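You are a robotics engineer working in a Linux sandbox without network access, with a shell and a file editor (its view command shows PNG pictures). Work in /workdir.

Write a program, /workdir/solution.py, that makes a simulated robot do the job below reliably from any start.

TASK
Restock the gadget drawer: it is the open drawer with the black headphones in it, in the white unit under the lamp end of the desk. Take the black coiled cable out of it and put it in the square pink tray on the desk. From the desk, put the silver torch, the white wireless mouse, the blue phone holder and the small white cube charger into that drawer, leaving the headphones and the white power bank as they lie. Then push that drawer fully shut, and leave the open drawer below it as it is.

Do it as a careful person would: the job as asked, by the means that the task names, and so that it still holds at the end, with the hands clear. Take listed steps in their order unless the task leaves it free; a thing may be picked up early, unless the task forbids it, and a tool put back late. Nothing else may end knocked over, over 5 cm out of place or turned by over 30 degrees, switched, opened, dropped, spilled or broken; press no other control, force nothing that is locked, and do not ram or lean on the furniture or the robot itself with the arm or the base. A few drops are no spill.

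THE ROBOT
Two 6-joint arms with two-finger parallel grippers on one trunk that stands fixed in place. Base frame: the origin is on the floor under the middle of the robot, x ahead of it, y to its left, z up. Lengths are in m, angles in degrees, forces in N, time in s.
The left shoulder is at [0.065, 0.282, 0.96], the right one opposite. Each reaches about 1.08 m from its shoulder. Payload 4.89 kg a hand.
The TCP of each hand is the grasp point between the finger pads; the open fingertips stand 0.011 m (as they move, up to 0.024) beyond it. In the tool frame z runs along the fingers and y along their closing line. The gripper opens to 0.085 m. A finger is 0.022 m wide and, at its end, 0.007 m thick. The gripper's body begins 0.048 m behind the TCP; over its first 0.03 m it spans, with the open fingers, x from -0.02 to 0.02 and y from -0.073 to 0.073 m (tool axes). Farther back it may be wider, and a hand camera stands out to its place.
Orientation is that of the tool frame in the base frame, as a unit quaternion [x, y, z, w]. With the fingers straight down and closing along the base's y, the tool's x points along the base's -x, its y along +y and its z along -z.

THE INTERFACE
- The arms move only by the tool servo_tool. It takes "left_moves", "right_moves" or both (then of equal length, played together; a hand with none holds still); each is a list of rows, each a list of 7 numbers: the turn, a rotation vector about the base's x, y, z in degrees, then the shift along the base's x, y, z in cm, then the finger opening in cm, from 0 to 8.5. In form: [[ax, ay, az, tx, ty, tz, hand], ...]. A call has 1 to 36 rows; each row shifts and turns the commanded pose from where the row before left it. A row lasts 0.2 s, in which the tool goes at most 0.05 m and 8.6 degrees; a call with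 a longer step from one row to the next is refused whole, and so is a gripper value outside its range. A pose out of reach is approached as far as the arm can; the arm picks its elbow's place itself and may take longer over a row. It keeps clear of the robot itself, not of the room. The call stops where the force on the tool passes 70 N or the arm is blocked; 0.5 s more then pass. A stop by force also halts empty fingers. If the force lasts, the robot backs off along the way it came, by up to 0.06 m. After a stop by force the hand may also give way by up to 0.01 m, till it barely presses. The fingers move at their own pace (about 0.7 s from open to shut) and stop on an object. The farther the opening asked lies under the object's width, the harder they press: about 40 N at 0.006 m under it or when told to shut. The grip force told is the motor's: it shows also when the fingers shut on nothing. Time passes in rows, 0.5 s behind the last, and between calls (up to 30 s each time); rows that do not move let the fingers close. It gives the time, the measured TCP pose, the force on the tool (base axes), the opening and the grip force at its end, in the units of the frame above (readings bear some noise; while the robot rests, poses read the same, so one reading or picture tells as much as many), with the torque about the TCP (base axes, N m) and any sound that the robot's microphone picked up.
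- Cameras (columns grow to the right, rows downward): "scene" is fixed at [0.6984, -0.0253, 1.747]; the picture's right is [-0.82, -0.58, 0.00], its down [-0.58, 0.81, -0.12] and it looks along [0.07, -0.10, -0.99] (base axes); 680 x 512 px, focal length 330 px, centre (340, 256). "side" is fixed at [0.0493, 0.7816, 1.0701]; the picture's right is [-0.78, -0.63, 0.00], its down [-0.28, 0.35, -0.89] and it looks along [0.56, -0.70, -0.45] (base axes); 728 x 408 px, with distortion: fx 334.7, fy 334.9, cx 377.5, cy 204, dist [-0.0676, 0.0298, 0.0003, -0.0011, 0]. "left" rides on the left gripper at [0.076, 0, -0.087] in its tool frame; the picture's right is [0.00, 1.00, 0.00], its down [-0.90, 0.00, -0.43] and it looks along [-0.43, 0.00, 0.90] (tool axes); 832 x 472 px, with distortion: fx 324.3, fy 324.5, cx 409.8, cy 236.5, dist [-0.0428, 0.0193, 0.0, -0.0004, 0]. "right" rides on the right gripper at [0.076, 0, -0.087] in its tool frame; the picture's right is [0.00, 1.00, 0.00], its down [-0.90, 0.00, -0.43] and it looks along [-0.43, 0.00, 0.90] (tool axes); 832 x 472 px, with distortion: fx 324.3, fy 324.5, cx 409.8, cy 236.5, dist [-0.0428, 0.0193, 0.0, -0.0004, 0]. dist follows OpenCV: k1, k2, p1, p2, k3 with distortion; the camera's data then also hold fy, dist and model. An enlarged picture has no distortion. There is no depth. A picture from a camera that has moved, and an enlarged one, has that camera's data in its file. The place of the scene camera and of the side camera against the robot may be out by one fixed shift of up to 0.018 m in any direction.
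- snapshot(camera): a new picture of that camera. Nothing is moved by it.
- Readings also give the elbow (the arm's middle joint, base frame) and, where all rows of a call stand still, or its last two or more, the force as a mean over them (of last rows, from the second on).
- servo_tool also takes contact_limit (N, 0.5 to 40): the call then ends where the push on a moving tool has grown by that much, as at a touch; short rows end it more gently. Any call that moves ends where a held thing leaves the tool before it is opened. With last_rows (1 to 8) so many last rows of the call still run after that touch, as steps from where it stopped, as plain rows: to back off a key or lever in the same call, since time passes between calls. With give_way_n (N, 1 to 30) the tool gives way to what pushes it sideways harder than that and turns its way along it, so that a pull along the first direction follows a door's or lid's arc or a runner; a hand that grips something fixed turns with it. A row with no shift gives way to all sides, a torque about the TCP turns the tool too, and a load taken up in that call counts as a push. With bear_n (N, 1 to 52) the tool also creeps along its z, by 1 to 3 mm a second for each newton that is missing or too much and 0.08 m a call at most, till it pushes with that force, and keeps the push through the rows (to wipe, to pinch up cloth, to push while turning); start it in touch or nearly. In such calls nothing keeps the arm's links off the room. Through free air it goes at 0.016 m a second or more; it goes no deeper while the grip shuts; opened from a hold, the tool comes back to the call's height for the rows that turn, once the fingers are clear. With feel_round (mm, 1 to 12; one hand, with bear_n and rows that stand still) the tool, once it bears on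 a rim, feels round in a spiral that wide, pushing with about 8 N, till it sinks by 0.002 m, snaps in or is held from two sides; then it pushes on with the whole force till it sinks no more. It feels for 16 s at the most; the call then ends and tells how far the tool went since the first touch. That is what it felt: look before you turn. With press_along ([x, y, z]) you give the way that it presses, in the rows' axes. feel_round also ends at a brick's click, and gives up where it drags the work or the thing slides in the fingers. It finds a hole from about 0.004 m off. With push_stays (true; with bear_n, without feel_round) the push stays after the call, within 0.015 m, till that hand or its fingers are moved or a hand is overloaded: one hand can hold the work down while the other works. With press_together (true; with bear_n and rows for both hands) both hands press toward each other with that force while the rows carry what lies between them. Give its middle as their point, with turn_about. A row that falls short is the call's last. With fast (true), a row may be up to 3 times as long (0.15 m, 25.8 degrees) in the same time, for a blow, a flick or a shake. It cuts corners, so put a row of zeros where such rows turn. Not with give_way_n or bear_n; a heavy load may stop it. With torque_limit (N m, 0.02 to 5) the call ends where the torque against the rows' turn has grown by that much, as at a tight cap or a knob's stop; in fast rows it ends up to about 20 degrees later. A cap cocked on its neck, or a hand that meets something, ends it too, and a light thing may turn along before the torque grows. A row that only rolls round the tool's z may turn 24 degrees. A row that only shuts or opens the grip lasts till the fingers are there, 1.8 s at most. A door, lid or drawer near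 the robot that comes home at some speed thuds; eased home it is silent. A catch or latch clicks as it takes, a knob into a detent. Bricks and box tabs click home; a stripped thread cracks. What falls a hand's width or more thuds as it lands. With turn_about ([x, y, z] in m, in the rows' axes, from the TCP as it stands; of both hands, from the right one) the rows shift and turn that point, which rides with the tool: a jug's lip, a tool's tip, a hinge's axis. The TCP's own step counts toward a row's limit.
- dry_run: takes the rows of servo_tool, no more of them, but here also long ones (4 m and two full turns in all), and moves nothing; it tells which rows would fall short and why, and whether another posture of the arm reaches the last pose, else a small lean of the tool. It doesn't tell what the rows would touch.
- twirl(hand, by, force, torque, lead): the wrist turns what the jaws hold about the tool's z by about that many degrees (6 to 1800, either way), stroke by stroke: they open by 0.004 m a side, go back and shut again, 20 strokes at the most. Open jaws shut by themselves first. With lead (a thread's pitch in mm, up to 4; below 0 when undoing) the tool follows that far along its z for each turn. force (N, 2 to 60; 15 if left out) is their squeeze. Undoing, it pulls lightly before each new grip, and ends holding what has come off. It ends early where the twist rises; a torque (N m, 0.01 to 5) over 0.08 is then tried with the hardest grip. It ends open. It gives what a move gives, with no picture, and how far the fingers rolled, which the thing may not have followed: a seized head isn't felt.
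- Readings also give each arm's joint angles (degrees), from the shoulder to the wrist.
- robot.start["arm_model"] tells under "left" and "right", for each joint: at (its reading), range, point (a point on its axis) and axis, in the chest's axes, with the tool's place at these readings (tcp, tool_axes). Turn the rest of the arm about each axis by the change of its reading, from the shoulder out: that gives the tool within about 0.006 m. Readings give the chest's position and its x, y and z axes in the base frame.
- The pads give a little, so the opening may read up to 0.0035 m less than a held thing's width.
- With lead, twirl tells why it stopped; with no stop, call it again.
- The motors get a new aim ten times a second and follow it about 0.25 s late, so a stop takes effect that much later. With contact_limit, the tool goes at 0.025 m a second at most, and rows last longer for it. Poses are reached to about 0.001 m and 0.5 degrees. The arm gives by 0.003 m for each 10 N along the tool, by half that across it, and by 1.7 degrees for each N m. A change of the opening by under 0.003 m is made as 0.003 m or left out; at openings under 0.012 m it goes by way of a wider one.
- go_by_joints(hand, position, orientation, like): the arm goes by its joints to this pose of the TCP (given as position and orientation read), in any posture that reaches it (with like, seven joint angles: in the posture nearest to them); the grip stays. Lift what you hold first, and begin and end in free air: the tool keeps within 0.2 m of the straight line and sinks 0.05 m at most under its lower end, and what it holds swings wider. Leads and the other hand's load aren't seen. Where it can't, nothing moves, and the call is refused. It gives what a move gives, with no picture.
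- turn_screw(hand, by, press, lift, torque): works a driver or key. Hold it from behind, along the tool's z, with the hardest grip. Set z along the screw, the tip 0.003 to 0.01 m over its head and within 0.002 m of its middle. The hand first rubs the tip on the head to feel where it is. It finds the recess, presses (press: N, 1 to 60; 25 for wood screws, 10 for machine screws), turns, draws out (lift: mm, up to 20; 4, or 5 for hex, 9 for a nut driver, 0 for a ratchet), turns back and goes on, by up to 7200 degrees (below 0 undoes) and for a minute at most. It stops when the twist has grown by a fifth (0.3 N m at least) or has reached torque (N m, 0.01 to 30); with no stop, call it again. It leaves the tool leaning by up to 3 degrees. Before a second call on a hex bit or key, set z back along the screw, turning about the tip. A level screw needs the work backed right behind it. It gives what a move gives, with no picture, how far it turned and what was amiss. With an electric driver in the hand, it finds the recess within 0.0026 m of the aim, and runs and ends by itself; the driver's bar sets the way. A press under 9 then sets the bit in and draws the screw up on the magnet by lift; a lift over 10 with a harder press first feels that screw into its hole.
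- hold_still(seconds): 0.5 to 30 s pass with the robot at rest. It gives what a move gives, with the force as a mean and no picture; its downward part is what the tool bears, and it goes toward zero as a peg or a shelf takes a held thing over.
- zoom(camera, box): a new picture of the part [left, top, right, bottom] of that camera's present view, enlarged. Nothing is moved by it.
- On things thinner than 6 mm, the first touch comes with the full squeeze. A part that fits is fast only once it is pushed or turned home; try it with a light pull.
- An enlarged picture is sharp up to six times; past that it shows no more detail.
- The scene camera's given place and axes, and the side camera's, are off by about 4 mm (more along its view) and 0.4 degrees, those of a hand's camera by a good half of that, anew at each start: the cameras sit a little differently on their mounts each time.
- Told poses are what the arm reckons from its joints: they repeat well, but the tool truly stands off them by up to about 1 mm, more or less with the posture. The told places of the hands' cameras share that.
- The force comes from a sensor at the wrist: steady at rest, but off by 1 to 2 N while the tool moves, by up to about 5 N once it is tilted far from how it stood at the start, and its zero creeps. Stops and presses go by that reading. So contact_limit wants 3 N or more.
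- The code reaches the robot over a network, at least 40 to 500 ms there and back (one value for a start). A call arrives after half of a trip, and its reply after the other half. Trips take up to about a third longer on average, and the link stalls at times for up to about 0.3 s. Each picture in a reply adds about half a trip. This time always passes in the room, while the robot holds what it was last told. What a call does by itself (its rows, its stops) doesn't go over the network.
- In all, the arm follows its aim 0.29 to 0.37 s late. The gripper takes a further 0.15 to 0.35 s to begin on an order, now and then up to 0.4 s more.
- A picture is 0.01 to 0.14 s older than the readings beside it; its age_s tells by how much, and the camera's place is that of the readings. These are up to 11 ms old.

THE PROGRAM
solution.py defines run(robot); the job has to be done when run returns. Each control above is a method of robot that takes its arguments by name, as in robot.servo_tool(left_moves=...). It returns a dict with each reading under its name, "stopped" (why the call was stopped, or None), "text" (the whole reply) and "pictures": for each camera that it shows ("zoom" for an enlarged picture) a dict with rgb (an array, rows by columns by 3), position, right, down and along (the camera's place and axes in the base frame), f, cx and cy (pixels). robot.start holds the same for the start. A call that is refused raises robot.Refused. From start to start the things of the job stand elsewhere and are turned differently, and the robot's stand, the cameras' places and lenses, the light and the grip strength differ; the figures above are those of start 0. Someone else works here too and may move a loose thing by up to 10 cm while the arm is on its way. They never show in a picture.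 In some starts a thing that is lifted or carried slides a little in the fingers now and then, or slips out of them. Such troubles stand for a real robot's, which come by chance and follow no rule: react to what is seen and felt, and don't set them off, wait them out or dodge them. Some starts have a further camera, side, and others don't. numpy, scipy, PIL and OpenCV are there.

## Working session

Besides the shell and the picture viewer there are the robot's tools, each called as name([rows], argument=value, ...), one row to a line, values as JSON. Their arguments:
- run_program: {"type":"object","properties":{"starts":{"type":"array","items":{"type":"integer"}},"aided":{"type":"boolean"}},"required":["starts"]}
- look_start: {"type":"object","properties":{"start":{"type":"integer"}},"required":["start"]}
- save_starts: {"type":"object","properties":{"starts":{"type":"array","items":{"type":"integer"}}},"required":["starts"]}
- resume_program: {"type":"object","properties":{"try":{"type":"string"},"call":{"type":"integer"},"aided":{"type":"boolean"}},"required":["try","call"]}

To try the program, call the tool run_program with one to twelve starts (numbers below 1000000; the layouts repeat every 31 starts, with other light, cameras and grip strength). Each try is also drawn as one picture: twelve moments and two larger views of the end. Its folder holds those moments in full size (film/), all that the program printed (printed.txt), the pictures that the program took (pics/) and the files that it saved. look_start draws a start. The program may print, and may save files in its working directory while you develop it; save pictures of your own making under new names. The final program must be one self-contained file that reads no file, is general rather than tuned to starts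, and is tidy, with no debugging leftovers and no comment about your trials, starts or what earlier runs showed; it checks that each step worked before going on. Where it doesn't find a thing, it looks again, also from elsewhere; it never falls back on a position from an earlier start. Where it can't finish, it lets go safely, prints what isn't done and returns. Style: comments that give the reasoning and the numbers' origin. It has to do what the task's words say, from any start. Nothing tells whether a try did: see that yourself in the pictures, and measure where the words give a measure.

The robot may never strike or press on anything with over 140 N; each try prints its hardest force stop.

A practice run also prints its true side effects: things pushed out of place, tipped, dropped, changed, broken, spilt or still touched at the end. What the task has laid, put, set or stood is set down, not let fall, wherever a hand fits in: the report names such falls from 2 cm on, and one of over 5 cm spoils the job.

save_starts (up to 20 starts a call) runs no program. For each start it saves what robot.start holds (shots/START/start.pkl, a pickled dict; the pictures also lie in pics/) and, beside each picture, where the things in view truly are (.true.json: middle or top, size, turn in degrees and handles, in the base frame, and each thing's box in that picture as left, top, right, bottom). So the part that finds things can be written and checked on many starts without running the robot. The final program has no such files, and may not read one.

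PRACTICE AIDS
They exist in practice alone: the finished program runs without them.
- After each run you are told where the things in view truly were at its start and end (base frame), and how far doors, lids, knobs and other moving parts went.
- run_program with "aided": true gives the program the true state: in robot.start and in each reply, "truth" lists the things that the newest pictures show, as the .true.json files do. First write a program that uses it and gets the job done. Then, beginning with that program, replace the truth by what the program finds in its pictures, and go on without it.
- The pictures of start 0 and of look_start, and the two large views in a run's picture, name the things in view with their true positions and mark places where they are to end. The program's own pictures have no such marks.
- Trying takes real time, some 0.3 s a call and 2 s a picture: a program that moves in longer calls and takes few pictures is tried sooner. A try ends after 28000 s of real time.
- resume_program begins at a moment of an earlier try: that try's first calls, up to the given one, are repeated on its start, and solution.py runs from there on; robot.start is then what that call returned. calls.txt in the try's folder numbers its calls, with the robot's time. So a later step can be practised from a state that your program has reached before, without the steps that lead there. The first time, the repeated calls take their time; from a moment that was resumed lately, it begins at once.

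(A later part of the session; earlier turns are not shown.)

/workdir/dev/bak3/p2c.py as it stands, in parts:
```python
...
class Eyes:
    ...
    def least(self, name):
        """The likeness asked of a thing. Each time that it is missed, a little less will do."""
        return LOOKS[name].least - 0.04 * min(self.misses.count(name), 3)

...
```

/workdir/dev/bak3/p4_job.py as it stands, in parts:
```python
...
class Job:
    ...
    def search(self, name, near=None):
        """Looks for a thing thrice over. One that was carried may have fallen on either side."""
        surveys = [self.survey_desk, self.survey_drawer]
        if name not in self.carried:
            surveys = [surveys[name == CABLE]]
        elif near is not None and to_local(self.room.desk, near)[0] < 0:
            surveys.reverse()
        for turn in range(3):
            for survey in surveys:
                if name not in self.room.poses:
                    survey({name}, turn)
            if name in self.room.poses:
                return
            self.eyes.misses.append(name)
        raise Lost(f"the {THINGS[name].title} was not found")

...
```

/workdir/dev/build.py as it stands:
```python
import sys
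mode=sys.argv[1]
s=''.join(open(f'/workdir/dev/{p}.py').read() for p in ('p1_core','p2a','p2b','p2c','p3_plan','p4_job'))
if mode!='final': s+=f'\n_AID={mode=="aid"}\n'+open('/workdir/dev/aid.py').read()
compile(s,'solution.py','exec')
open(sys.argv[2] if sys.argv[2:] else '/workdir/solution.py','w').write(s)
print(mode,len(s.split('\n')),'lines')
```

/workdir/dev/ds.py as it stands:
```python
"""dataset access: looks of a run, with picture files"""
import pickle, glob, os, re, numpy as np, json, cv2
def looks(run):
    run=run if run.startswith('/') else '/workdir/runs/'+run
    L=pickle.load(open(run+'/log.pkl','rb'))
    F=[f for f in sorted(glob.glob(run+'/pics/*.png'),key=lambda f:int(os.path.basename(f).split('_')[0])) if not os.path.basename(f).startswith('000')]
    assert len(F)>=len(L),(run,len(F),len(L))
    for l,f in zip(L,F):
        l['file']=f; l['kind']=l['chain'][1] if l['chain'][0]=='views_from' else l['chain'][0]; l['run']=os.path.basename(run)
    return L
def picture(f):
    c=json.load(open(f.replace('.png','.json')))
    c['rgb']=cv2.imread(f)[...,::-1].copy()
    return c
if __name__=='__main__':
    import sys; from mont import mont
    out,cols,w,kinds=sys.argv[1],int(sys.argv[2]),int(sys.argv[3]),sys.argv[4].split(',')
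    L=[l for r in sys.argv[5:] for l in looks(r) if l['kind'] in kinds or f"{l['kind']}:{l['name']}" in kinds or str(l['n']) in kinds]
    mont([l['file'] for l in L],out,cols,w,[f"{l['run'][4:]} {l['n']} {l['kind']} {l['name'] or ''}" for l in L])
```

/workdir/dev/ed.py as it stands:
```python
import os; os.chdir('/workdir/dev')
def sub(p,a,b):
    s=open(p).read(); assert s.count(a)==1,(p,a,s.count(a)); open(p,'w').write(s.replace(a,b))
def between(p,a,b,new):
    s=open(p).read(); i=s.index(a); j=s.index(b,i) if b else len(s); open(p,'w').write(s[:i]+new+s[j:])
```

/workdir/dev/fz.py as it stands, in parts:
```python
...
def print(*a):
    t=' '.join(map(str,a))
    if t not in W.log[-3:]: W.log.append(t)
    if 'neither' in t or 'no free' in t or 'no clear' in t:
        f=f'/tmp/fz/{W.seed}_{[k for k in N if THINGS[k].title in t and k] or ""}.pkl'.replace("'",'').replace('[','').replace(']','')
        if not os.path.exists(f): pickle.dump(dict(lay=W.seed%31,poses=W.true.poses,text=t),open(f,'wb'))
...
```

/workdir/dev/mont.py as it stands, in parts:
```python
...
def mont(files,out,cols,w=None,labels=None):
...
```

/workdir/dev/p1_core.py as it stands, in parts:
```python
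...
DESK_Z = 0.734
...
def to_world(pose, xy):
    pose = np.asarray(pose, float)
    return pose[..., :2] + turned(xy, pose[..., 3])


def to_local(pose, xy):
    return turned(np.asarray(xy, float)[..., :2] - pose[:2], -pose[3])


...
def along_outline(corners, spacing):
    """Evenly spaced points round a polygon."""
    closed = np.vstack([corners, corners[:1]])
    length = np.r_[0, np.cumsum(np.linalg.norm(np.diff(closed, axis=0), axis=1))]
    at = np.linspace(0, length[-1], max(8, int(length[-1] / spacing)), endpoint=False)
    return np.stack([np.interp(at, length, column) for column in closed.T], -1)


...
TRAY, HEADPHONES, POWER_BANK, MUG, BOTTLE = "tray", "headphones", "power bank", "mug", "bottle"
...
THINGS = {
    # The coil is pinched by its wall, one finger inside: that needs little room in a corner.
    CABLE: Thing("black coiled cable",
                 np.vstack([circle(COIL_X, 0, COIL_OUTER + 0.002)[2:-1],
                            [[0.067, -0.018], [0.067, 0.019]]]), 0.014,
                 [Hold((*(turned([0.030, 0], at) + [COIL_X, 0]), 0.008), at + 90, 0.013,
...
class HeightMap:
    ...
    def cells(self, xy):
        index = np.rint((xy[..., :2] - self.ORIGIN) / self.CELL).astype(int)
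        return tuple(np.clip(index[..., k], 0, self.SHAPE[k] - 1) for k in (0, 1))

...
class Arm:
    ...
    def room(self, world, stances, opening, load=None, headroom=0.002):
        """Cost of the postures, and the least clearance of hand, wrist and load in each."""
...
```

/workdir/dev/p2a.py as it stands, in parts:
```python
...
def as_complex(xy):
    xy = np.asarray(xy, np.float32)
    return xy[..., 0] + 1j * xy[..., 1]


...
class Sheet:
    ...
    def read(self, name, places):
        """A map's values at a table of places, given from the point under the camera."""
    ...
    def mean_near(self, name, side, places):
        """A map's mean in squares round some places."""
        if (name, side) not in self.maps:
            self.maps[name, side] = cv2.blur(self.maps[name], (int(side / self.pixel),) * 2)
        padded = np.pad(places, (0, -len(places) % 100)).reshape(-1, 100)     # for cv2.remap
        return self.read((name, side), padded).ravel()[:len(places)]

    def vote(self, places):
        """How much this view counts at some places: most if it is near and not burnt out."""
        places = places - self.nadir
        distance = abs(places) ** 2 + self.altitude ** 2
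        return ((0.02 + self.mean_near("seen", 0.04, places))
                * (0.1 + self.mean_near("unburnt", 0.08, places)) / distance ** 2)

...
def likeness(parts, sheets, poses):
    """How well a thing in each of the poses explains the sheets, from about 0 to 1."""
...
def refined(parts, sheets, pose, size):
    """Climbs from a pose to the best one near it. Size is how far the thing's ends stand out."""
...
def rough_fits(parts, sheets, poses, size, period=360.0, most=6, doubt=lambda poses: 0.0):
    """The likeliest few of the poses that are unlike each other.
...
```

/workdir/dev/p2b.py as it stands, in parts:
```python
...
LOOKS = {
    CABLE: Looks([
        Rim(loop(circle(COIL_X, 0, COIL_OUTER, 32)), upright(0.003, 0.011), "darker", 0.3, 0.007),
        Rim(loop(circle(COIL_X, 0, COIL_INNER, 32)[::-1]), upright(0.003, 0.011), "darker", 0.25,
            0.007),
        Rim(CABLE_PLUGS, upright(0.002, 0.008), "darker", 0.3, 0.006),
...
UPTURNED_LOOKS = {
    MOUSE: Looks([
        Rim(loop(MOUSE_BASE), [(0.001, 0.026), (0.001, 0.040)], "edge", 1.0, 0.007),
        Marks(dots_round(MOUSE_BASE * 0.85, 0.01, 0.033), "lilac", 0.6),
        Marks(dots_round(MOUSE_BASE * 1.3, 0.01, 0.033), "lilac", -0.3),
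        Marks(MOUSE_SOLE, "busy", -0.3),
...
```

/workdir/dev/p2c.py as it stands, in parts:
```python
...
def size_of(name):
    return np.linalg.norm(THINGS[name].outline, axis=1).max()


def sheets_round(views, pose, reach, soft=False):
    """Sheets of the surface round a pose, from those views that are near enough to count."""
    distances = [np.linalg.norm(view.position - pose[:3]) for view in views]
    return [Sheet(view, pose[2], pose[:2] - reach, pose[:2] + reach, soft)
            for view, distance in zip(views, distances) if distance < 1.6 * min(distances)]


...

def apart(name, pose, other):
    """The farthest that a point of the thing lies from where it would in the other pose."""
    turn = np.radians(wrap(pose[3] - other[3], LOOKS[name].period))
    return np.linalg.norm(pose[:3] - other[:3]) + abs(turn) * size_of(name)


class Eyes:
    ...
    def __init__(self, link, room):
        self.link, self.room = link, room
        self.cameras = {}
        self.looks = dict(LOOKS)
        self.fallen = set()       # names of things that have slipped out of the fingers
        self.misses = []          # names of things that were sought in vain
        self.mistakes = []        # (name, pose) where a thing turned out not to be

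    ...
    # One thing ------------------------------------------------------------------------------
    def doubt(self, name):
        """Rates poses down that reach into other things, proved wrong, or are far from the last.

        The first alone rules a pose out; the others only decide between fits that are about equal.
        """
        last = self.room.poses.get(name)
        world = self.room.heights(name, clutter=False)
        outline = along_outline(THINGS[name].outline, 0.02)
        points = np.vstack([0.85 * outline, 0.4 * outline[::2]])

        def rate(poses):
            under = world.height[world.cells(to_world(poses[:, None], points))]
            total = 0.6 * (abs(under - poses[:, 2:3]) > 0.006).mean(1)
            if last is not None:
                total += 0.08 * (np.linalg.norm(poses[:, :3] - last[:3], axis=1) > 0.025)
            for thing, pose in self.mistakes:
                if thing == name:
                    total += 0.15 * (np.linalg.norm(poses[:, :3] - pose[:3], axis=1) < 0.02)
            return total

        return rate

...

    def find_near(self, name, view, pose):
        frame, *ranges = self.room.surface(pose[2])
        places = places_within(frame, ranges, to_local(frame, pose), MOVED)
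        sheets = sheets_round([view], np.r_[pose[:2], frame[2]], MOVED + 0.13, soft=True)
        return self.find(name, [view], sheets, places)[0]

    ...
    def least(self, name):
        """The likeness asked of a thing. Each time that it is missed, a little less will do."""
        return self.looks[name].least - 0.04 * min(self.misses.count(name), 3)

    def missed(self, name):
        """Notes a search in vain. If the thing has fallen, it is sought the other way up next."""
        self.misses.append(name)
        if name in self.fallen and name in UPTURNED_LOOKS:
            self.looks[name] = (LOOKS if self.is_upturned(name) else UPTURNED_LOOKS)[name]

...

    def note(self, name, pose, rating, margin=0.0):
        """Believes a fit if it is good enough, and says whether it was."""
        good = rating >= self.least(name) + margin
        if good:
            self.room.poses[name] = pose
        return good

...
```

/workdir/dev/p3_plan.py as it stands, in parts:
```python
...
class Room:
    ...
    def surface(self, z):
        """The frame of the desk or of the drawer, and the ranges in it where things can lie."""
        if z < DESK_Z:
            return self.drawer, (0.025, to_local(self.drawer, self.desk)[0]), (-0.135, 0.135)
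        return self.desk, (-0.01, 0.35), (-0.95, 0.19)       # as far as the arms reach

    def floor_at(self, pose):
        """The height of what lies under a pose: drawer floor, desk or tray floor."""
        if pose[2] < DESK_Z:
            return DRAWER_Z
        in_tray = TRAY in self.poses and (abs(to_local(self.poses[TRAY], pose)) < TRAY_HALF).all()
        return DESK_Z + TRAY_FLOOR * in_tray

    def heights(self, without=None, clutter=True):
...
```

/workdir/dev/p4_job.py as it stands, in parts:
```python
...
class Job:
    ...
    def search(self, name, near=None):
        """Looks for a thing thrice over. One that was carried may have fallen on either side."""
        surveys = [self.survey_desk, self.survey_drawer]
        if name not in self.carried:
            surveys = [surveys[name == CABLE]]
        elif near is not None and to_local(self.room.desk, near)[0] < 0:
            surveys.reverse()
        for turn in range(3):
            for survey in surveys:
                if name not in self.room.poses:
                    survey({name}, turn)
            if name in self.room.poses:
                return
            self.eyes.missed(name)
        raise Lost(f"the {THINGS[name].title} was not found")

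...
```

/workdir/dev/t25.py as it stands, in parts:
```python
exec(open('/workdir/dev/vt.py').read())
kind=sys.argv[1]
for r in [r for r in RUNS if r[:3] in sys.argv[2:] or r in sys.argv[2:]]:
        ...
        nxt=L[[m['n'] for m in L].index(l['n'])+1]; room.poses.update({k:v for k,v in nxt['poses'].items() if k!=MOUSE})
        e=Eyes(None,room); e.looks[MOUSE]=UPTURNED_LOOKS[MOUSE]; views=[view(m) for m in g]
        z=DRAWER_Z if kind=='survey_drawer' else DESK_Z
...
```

```bash
cd /workdir; export OMP_NUM_THREADS=1; cat > dev/t28.py <<'EOF'
import sys; sys.path.insert(0,'/workdir/dev')
import ds; from mont import mont
F=[];T=[]
for s in sys.argv[2:]:
    L=[l for l in ds.looks(f'{sys.argv[1]}_start{s}') if l['kind']=='survey_drawer' and l['stance'][2]>.7]
    for l in (L[1:2]+L[-1:]):
        t=l['truth'].get('white wireless mouse',{})
        F.append(l['file']); T.append(f"{s} {l['n']} tilt {t.get('tilt')}")
mont(F,'/workdir/v/a.png',4,416,T)
EOF
python3 dev/t28.py 029 4 5 6 9 12 14
```

```text
(no output)
```

View /workdir/v/a.png

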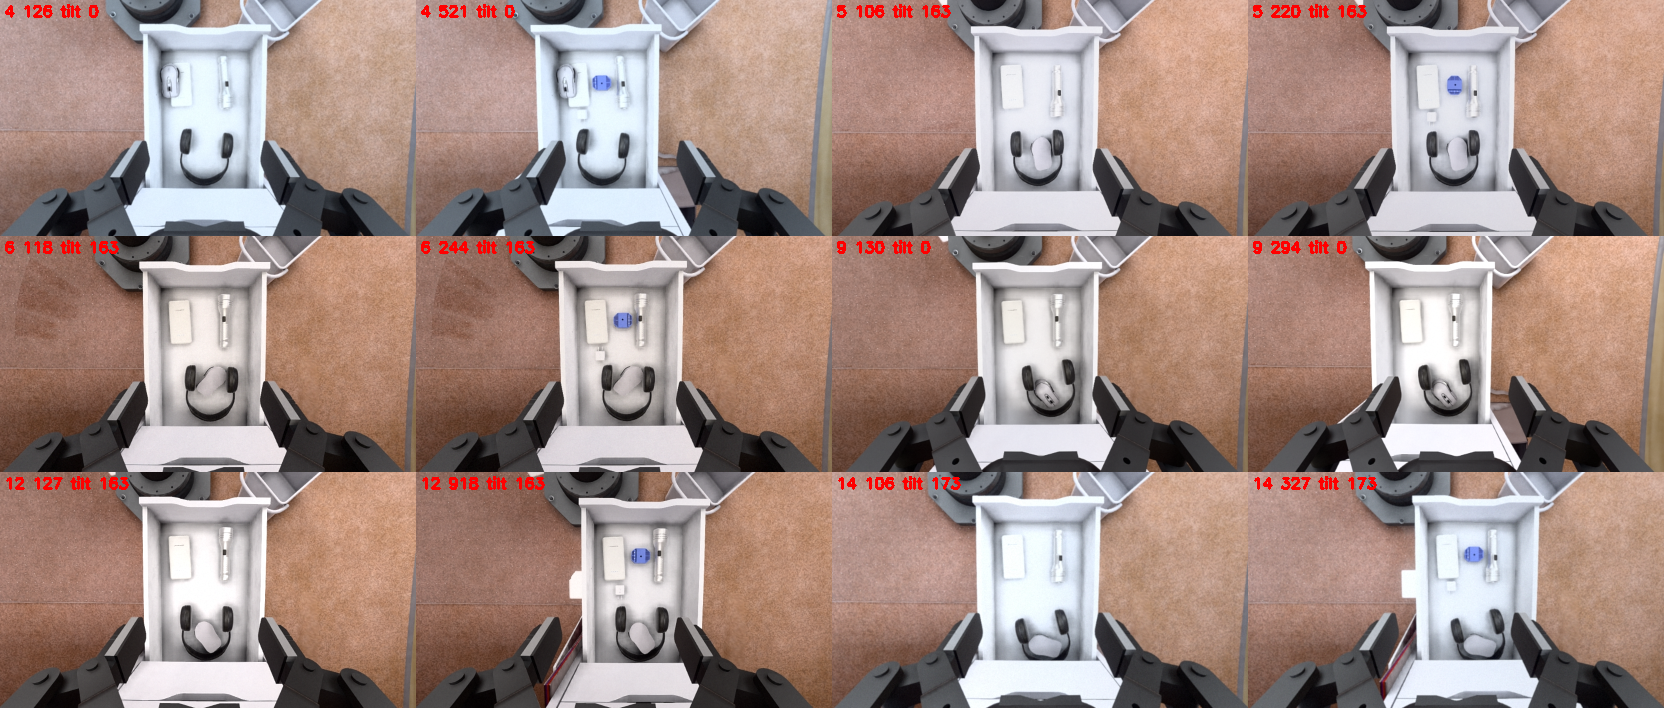

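```bash
cd /workdir; export OMP_NUM_THREADS=1; cat > /tmp/e4.py <<'EOF'
import sys; sys.path.insert(0,'/workdir/dev')
from ed import *
sub('p2c.py','''        self.looks = dict(LOOKS)
''','')
between('p2c.py','    def missed(self, name):','    def note(self','')
sub('p4_job.py','self.eyes.missed(name)','self.eyes.misses.append(name)')
s=open('p2c.py').read(); open('p2c.py','w').write(s.replace('self.looks[name].least','LOOKS[name].least'))
between('p2c.py','    def doubt(self, name):','    def find_near(','''    def has_tumbled(self, name, z):
        """Only the fall into the drawer is long enough to throw a thing over, or onto others."""
        return name in self.fallen and z < DESK_Z

    def faces(self, name, z):
        """The ways in which a thing may appear on the surface of that height."""
        if self.has_tumbled(name, z) and name in UPTURNED_LOOKS:
            return [LOOKS[name], UPTURNED_LOOKS[name]]
        return [LOOKS[name]]

    def doubt(self, name, z):
        """Rates poses down that reach into other things, proved wrong, or are far from the last.

        The first alone rules a pose out; the others only decide between fits that are about equal.
        """
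        last = self.room.poses.get(name)
        world = self.room.heights(name, clutter=False)
        outline = along_outline(THINGS[name].outline, 0.02)
        points = np.vstack([0.85 * outline, 0.4 * outline[::2]])
        overlap = 0.15 if self.has_tumbled(name, z) else 0.6

        def rate(poses):
            under = world.height[world.cells(to_world(poses[:, None], points))]
            total = overlap * (abs(under - poses[:, 2:3]) > 0.006).mean(1)
            if last is not None:
                total += 0.08 * (np.linalg.norm(poses[:, :3] - last[:3], axis=1) > 0.025)
            for thing, pose in self.mistakes:
                if thing == name:
                    total += 0.15 * (np.linalg.norm(poses[:, :3] - pose[:3], axis=1) < 0.02)
            return total

        return rate

    def fit_near(self, name, views, pose):
        """The fit of a thing nearest to a pose, and its likeness."""
        sheets = sheets_round(views, pose, size_of(name) + 0.05 + min(THINGS[name].height, 0.1))
        return max((refined(looks.parts, sheets, pose, size_of(name))
                    for looks in self.faces(name, pose[2])), key=lambda fit: fit[1])

    def find(self, name, views, sheets, places):
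        """The likeliest poses of a thing at any of the places, with their likeness, best first."""
        z = sheets[0].z
        doubt, fits = self.doubt(name, z), []
        for looks in self.faces(name, z):
            for rough in rough_finds(name, looks, sheets, places, doubt):
                rough[2] = z if name == TRAY else self.room.floor_at(rough)
                pose, rating = self.fit_near(name, views, rough)
                fits.append((pose, rating - doubt(pose[None])[0]))
        return sorted(fits, key=lambda fit: -fit[1]) or [(None, 0.0)]

''')
sub('p2c.py','''def apart(name, pose, other):''','''def rough_finds(name, looks, sheets, places, doubt):
    """Rough poses of a thing, sought in every turn at those places that hint at it."""
    colour, side, least = looks.hint
    promise = 0
    for sheet in sheets:
        zoom = sheet.altitude / (sheet.altitude - THINGS[name].height / 2)
        hint = sheet.mean_near(colour, side, (as_complex(places) - sheet.nadir) * zoom)
        promise += sheet.vote(as_complex(places)) * (hint - least)
    places = places[promise > 0]
    if not len(places):
        return []
    # From one turn to the next the thing's ends go 9 mm, about two steps of the search.
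    count = 1 + int(np.radians(looks.period) * size_of(name) / 0.009)
    poses = np.empty((len(places), count, 4), np.float32)
    poses[..., :2], poses[..., 2] = places[:, None], sheets[0].z
    poses[..., 3] = np.linspace(0, looks.period, count, endpoint=False)
    return rough_fits(looks.parts, sheets, poses.reshape(-1, 4), size_of(name), looks.period,
                      doubt=doubt)


def apart(name, pose, other):''')
sub('p3_plan.py','''            return self.drawer, (0.025, to_local(self.drawer, self.desk)[0]), (-0.135, 0.135)
''','''            last = to_local(self.drawer, self.desk)[0] + 0.04    # seen at a slant under the desk
            return self.drawer, (0.025, last), (-0.135, 0.135)
''')
EOF
python3 /tmp/e4.py; sed -i 's/e.looks\[MOUSE\]=UPTURNED_LOOKS\[MOUSE\]/e.fallen={MOUSE}/' dev/t25.py; LAST=29 python3 dev/t25.py survey_drawer 029 028 027_start114 | awk '{k=$1} c[k]++<3' | cut -c1-100
```

```text
027_start114 34 tilt - TP [] FP [(0.31, array([0.16, 0.  ]))] 1.3s
027_start114 129 tilt 163 TP [(0.8, 3, -3)] FP [(0.19, array([ 0.34, -0.05]))] 1.1s
027_start114 157 tilt 163 TP [(0.85, 4, 2)] FP [(0.15, array([ 0.34, -0.05]))] 1.1s
028_start0 34 tilt - TP [] FP [(0.29, array([0.1 , 0.09]))] 1.2s
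028_start0 139 tilt 163 TP [(0.87, 4, 4)] FP [(0.28, array([0.14, 0.07]))] 1.2s
028_start0 170 tilt 163 TP [(0.92, 4, 0)] FP [(0.28, array([0.12, 0.1 ]))] 1.2s
028_start1 34 tilt - TP [] FP [(0.3, array([0.05, 0.04]))] 1.4s
028_start11 34 tilt - TP [] FP [(0.29, array([ 0.06, -0.01]))] 1.2s
028_start2 34 tilt - TP [] FP [(0.3, array([ 0.38, -0.1 ]))] 1.3s
028_start2 91 tilt - TP [] FP [(0.29, array([ 0.37, -0.1 ]))] 1.3s
028_start2 97 tilt - TP [] FP [(0.28, array([ 0.37, -0.1 ]))] 1.3s
028_start3 37 tilt - TP [] FP [(0.29, array([0.13, 0.1 ]))] 1.2s
028_start3 113 tilt 144 TP [(0.53, 9, 12)] FP [(0.24, array([ 0.18, -0.04]))] 1.2s
028_start3 144 tilt 144 TP [(0.57, 12, 15)] FP [(0.25, array([ 0.18, -0.03]))] 1.2s
028_start4 34 tilt - TP [] FP [(0.24, array([ 0.38, -0.1 ]))] 1.2s
028_start4 90 tilt - TP [] FP [(0.25, array([ 0.39, -0.1 ]))] 1.3s
028_start4 146 tilt 163 TP [(0.92, 3, -4)] FP [(0.29, array([ 0.12, -0.01]))] 1.1s
028_start5 34 tilt - TP [] FP [(0.26, array([0.12, 0.1 ]))] 1.2s
028_start5 90 tilt - TP [] FP [(0.21, array([0.05, 0.11]))] 1.3s
028_start5 125 tilt 157 TP [(0.87, 5, 3)] FP [(0.18, array([0.38, 0.1 ]))] 1.2s
028_start6 40 tilt - TP [] FP [(0.31, array([ 0.37, -0.1 ]))] 1.3s
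028_start6 121 tilt 163 TP [(0.85, 2, 1)] FP [(0.28, array([0.16, 0.05]))] 1.1s
028_start6 149 tilt 163 TP [(0.84, 5, 2)] FP [(0.22, array([0.17, 0.05]))] 1.1s
028_start8 34 tilt - TP [] FP [(0.29, array([0.2 , 0.07]))] 1.3s
028_start8 148 tilt 0 TP [(0.59, 2, -2)] FP [(0.26, array([ 0.27, -0.  ]))] 1.2s
028_start8 154 tilt 0 TP [(0.6, 2, -1)] FP [(0.32, array([0.27, 0.01]))] 1.1s
028_start9 37 tilt - TP [] FP [(0.29, array([0.19, 0.11]))] 1.0s
028_start9 94 tilt - TP [] FP [(0.31, array([ 0.38, -0.1 ]))] 1.0s
028_start9 159 tilt 126 TP [(0.4, 14, 4)] FP [(0.3, array([ 0.07, -0.03]))] 1.1s
029_start0 34 tilt - TP [] FP [(0.29, array([0.06, 0.  ]))] 1.2s
029_start0 130 tilt 0 TP [(0.7, 1, 1)] FP [(0.35, array([0.15, 0.02]))] 1.1s
029_start12 34 tilt - TP [] FP [(0.26, array([ 0.37, -0.1 ]))] 1.2s
029_start12 130 tilt 163 TP [(0.72, 4, -5)] FP [(0.2, array([0.33, 0.02]))] 1.1s
029_start12 161 tilt 163 TP [(0.75, 6, 2)] FP [(0.29, array([0.33, 0.03]))] 1.0s
029_start13 34 tilt - TP [] FP [(0.24, array([0.05, 0.08]))] 0.9s
029_start13 129 tilt 0 TP [(0.67, 8, 2)] FP [(0.28, array([ 0.27, -0.02]))] 0.9s
029_start14 34 tilt - TP [] FP [(0.26, array([ 0.37, -0.1 ]))] 0.8s
029_start14 109 tilt 173 TP [(0.58, 6, 4)] FP [(0.18, array([0.12, 0.05]))] 0.9s
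029_start14 137 tilt 173 TP [(0.54, 7, 3)] FP [(0.04, array([ 0.04, -0.09]))] 0.9s
029_start15 34 tilt - TP [] FP [(0.27, array([0.1 , 0.04]))] 1.0s
029_start15 130 tilt 170 TP [(0.88, 2, -5)] FP [(0.22, array([0.09, 0.05]))] 0.9s
029_start15 158 tilt 170 TP [(0.9, 1, -5)] FP [(0.22, array([0.22, 0.07]))] 0.9s
029_start3 34 tilt - TP [] FP [(0.25, array([ 0.34, -0.1 ]))] 0.9s
029_start3 140 tilt 163 TP [(0.9, 4, -2)] FP [(0.26, array([0.12, 0.05]))] 0.9s
029_start3 171 tilt 163 TP [(0.97, 4, -1)] FP [(0.24, array([0.12, 0.03]))] 0.9s
029_start4 34 tilt - TP [] FP [(0.25, array([ 0.37, -0.1 ]))] 1.0s
029_start4 129 tilt 0 TP [(0.64, 7, 4)] FP [(0.25, array([ 0.17, -0.11]))] 0.9s
029_start4 160 tilt 0 TP [(0.61, 5, -8)] FP [(0.26, array([ 0.15, -0.11]))] 1.0s
029_start5 34 tilt - TP [] FP [(0.27, array([0.12, 0.1 ]))] 0.9s
029_start5 109 tilt 163 TP [(0.83, 6, 2)] FP [(0.13, array([0.39, 0.1 ]))] 0.9s
029_start5 137 tilt 163 TP [(0.83, 6, 7)] FP [(0.16, array([0.39, 0.1 ]))] 0.9s
029_start6 40 tilt - TP [] FP [(0.33, array([ 0.37, -0.1 ]))] 0.8s
029_start6 121 tilt 163 TP [(0.75, 0, -2)] FP [(0.16, array([ 0.37, -0.06]))] 1.0s
029_start6 149 tilt 163 TP [(0.74, 2, 2)] FP [(0.16, array([0.38, 0.09]))] 1.0s
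029_start9 37 tilt - TP [] FP [(0.32, array([ 0.4, -0.1]))] 0.9s
029_start9 133 tilt 0 TP [(0.55, 2, -1)] FP [(0.23, array([0.32, 0.02]))] 1.0s
029_start9 164 tilt 0 TP [(0.53, 3, 0)] FP [(0.26, array([ 0.15, -0.07]))] 1.0s
```

```bash
cd /workdir; export OMP_NUM_THREADS=1; sed -e 's/MOUSE/NAME/g; s/^kind=sys.argv\[1\]/kind=sys.argv[1]; NAME=os.environ["NAME"]/' dev/t25.py > dev/t25b.py; for n in charger torch holder cable; do echo $n; NAME=$n LAST=29 python3 dev/t25b.py survey_drawer 029 028 > /tmp/o.txt; python3 - <<'EOF'
import re
T=open('/tmp/o.txt').read().split('\n')
fp=sorted([(float(m.group(1)),m.group(2),l.split()[0]) for l in T for m in [re.search(r'FP \[\((\S+), array\((.*?)\)',l)] if m],reverse=True)
tp=sorted([float(m.group(1)) for l in T for m in [re.search(r'TP \[\((\S+),',l)] if m])
print(' FP',fp[:6],len(fp)); print(' TP',tp[:8],len(tp))
EOF
done
```

```text
charger
 FP [(0.5, '[0.2 , 0.12]', '028_start2'), (0.48, '[0.2 , 0.12]', '028_start2'), (0.47, '[ 0.22, -0.06]', '028_start6'), (0.46, '[0.2 , 0.12]', '028_start2'), (0.44, '[0.07, 0.03]', '029_start12'), (0.43, '[0.19, 0.1 ]', '029_start15')] 68
 TP [] 0
torch
 FP [(0.4, '[0.09, 0.12]', '028_start2'), (0.38, '[0.09, 0.12]', '028_start2'), (0.35, '[0.14, 0.12]', '028_start4'), (0.33, '[0.14, 0.03]', '029_start15'), (0.33, '[ 0.1 , -0.03]', '028_start1'), (0.33, '[ 0.04, -0.12]', '028_start9')] 33
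 TP [0.51, 0.53, 0.54, 0.57, 0.58, 0.63, 0.63, 0.64] 48
holder
 FP [] 0
 TP [] 0
cable
 FP [(0.51, '[0.17, 0.11]', '028_start9'), (0.49, '[0.17, 0.11]', '029_start9'), (0.49, '[0.12, 0.05]', '029_start12'), (0.47, '[0.2, 0.1]', '028_start2'), (0.47, '[0.11, 0.07]', '028_start11'), (0.47, '[0.06, 0.12]', '029_start13')] 67
 TP [0.67, 0.68, 0.69, 0.72, 0.72, 0.73, 0.75, 0.75] 20Traceback (most recent call last):
  File "/workdir/dev/t25b.py", line 20, in <module>
    tp=[(round(float(x),2),round(d(p)*1e3),round(wrap(p[3]-t['yaw'],180))) for p,x in fits if d(p)<.03][:1]; fp=[(round(float(x),2),to_local(frame,p).round(2)) for p,x in fits if d(p)>=.03][:1]
                                                                                                                                    ~~~~~~~~^^^^^^^^^
  File "<string>", line 74, in to_local
IndexError: too many indices for array: array is 0-dimensional, but 1 were indexed
```

```bash
cd /workdir; export OMP_NUM_THREADS=1; cat > /tmp/e5.py <<'EOF'
import sys; sys.path.insert(0,'/workdir/dev')
from ed import *
sub('p2c.py','''        The first alone rules a pose out; the others only decide between fits that are about equal.
''','''        The first alone rules a pose out, unless the thing has tumbled and is seen nowhere else; the
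        others only decide between fits that are about equal.
''')
sub('p2c.py','overlap = 0.15 if self.has_tumbled(name, z) else 0.6','overlap = 0.25 if self.has_tumbled(name, z) and name in self.misses else 0.6')
EOF
python3 /tmp/e5.py; sed -i 's/e.fallen={\([A-Z]*\)}/e.fallen={\1}; e.misses=[\1]/; s/fits=e.find(\(.*\),views,sheets,places);/fits=[f for f in e.find(\1,views,sheets,places) if f[0] is not None];/' dev/t25.py dev/t25b.py;  for n in mouse charger cable; do echo $n; NAME=$n LAST=29 python3 dev/t25b.py survey_drawer 029 028 > /tmp/o.txt; python3 - <<'EOF'
import re
T=open('/tmp/o.txt').read().split('\n')
fp=sorted([(float(m.group(1)),m.group(2),l.split()[0]) for l in T for m in [re.search(r'FP \[\((\S+), array\((.*?)\)',l)] if m],reverse=True)
tp=sorted([float(m.group(1)) for l in T for m in [re.search(r'TP \[\((\S+),',l)] if m])
print(' FP',[f[0] for f in fp[:8]],len(fp)); print(' TP',tp[:12],len(tp))
EOF
done; python3 dev/build.py log
```

```text
mouse
 FP [0.34, 0.32, 0.3, 0.3, 0.29, 0.29, 0.28, 0.28] 68
 TP [0.38, 0.39, 0.44, 0.46, 0.46, 0.48, 0.48, 0.51, 0.52, 0.52, 0.54, 0.56] 42
charger
 FP [0.5, 0.48, 0.47, 0.46, 0.43, 0.42, 0.4, 0.39] 68
 TP [] 0
cable
 FP [0.5, 0.49, 0.48, 0.47, 0.46, 0.46, 0.45, 0.45] 66
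 TP [0.67, 0.68, 0.69, 0.72, 0.72, 0.73, 0.75, 0.75, 0.77, 0.78, 0.78, 0.78] 20
log 2198 lines
```

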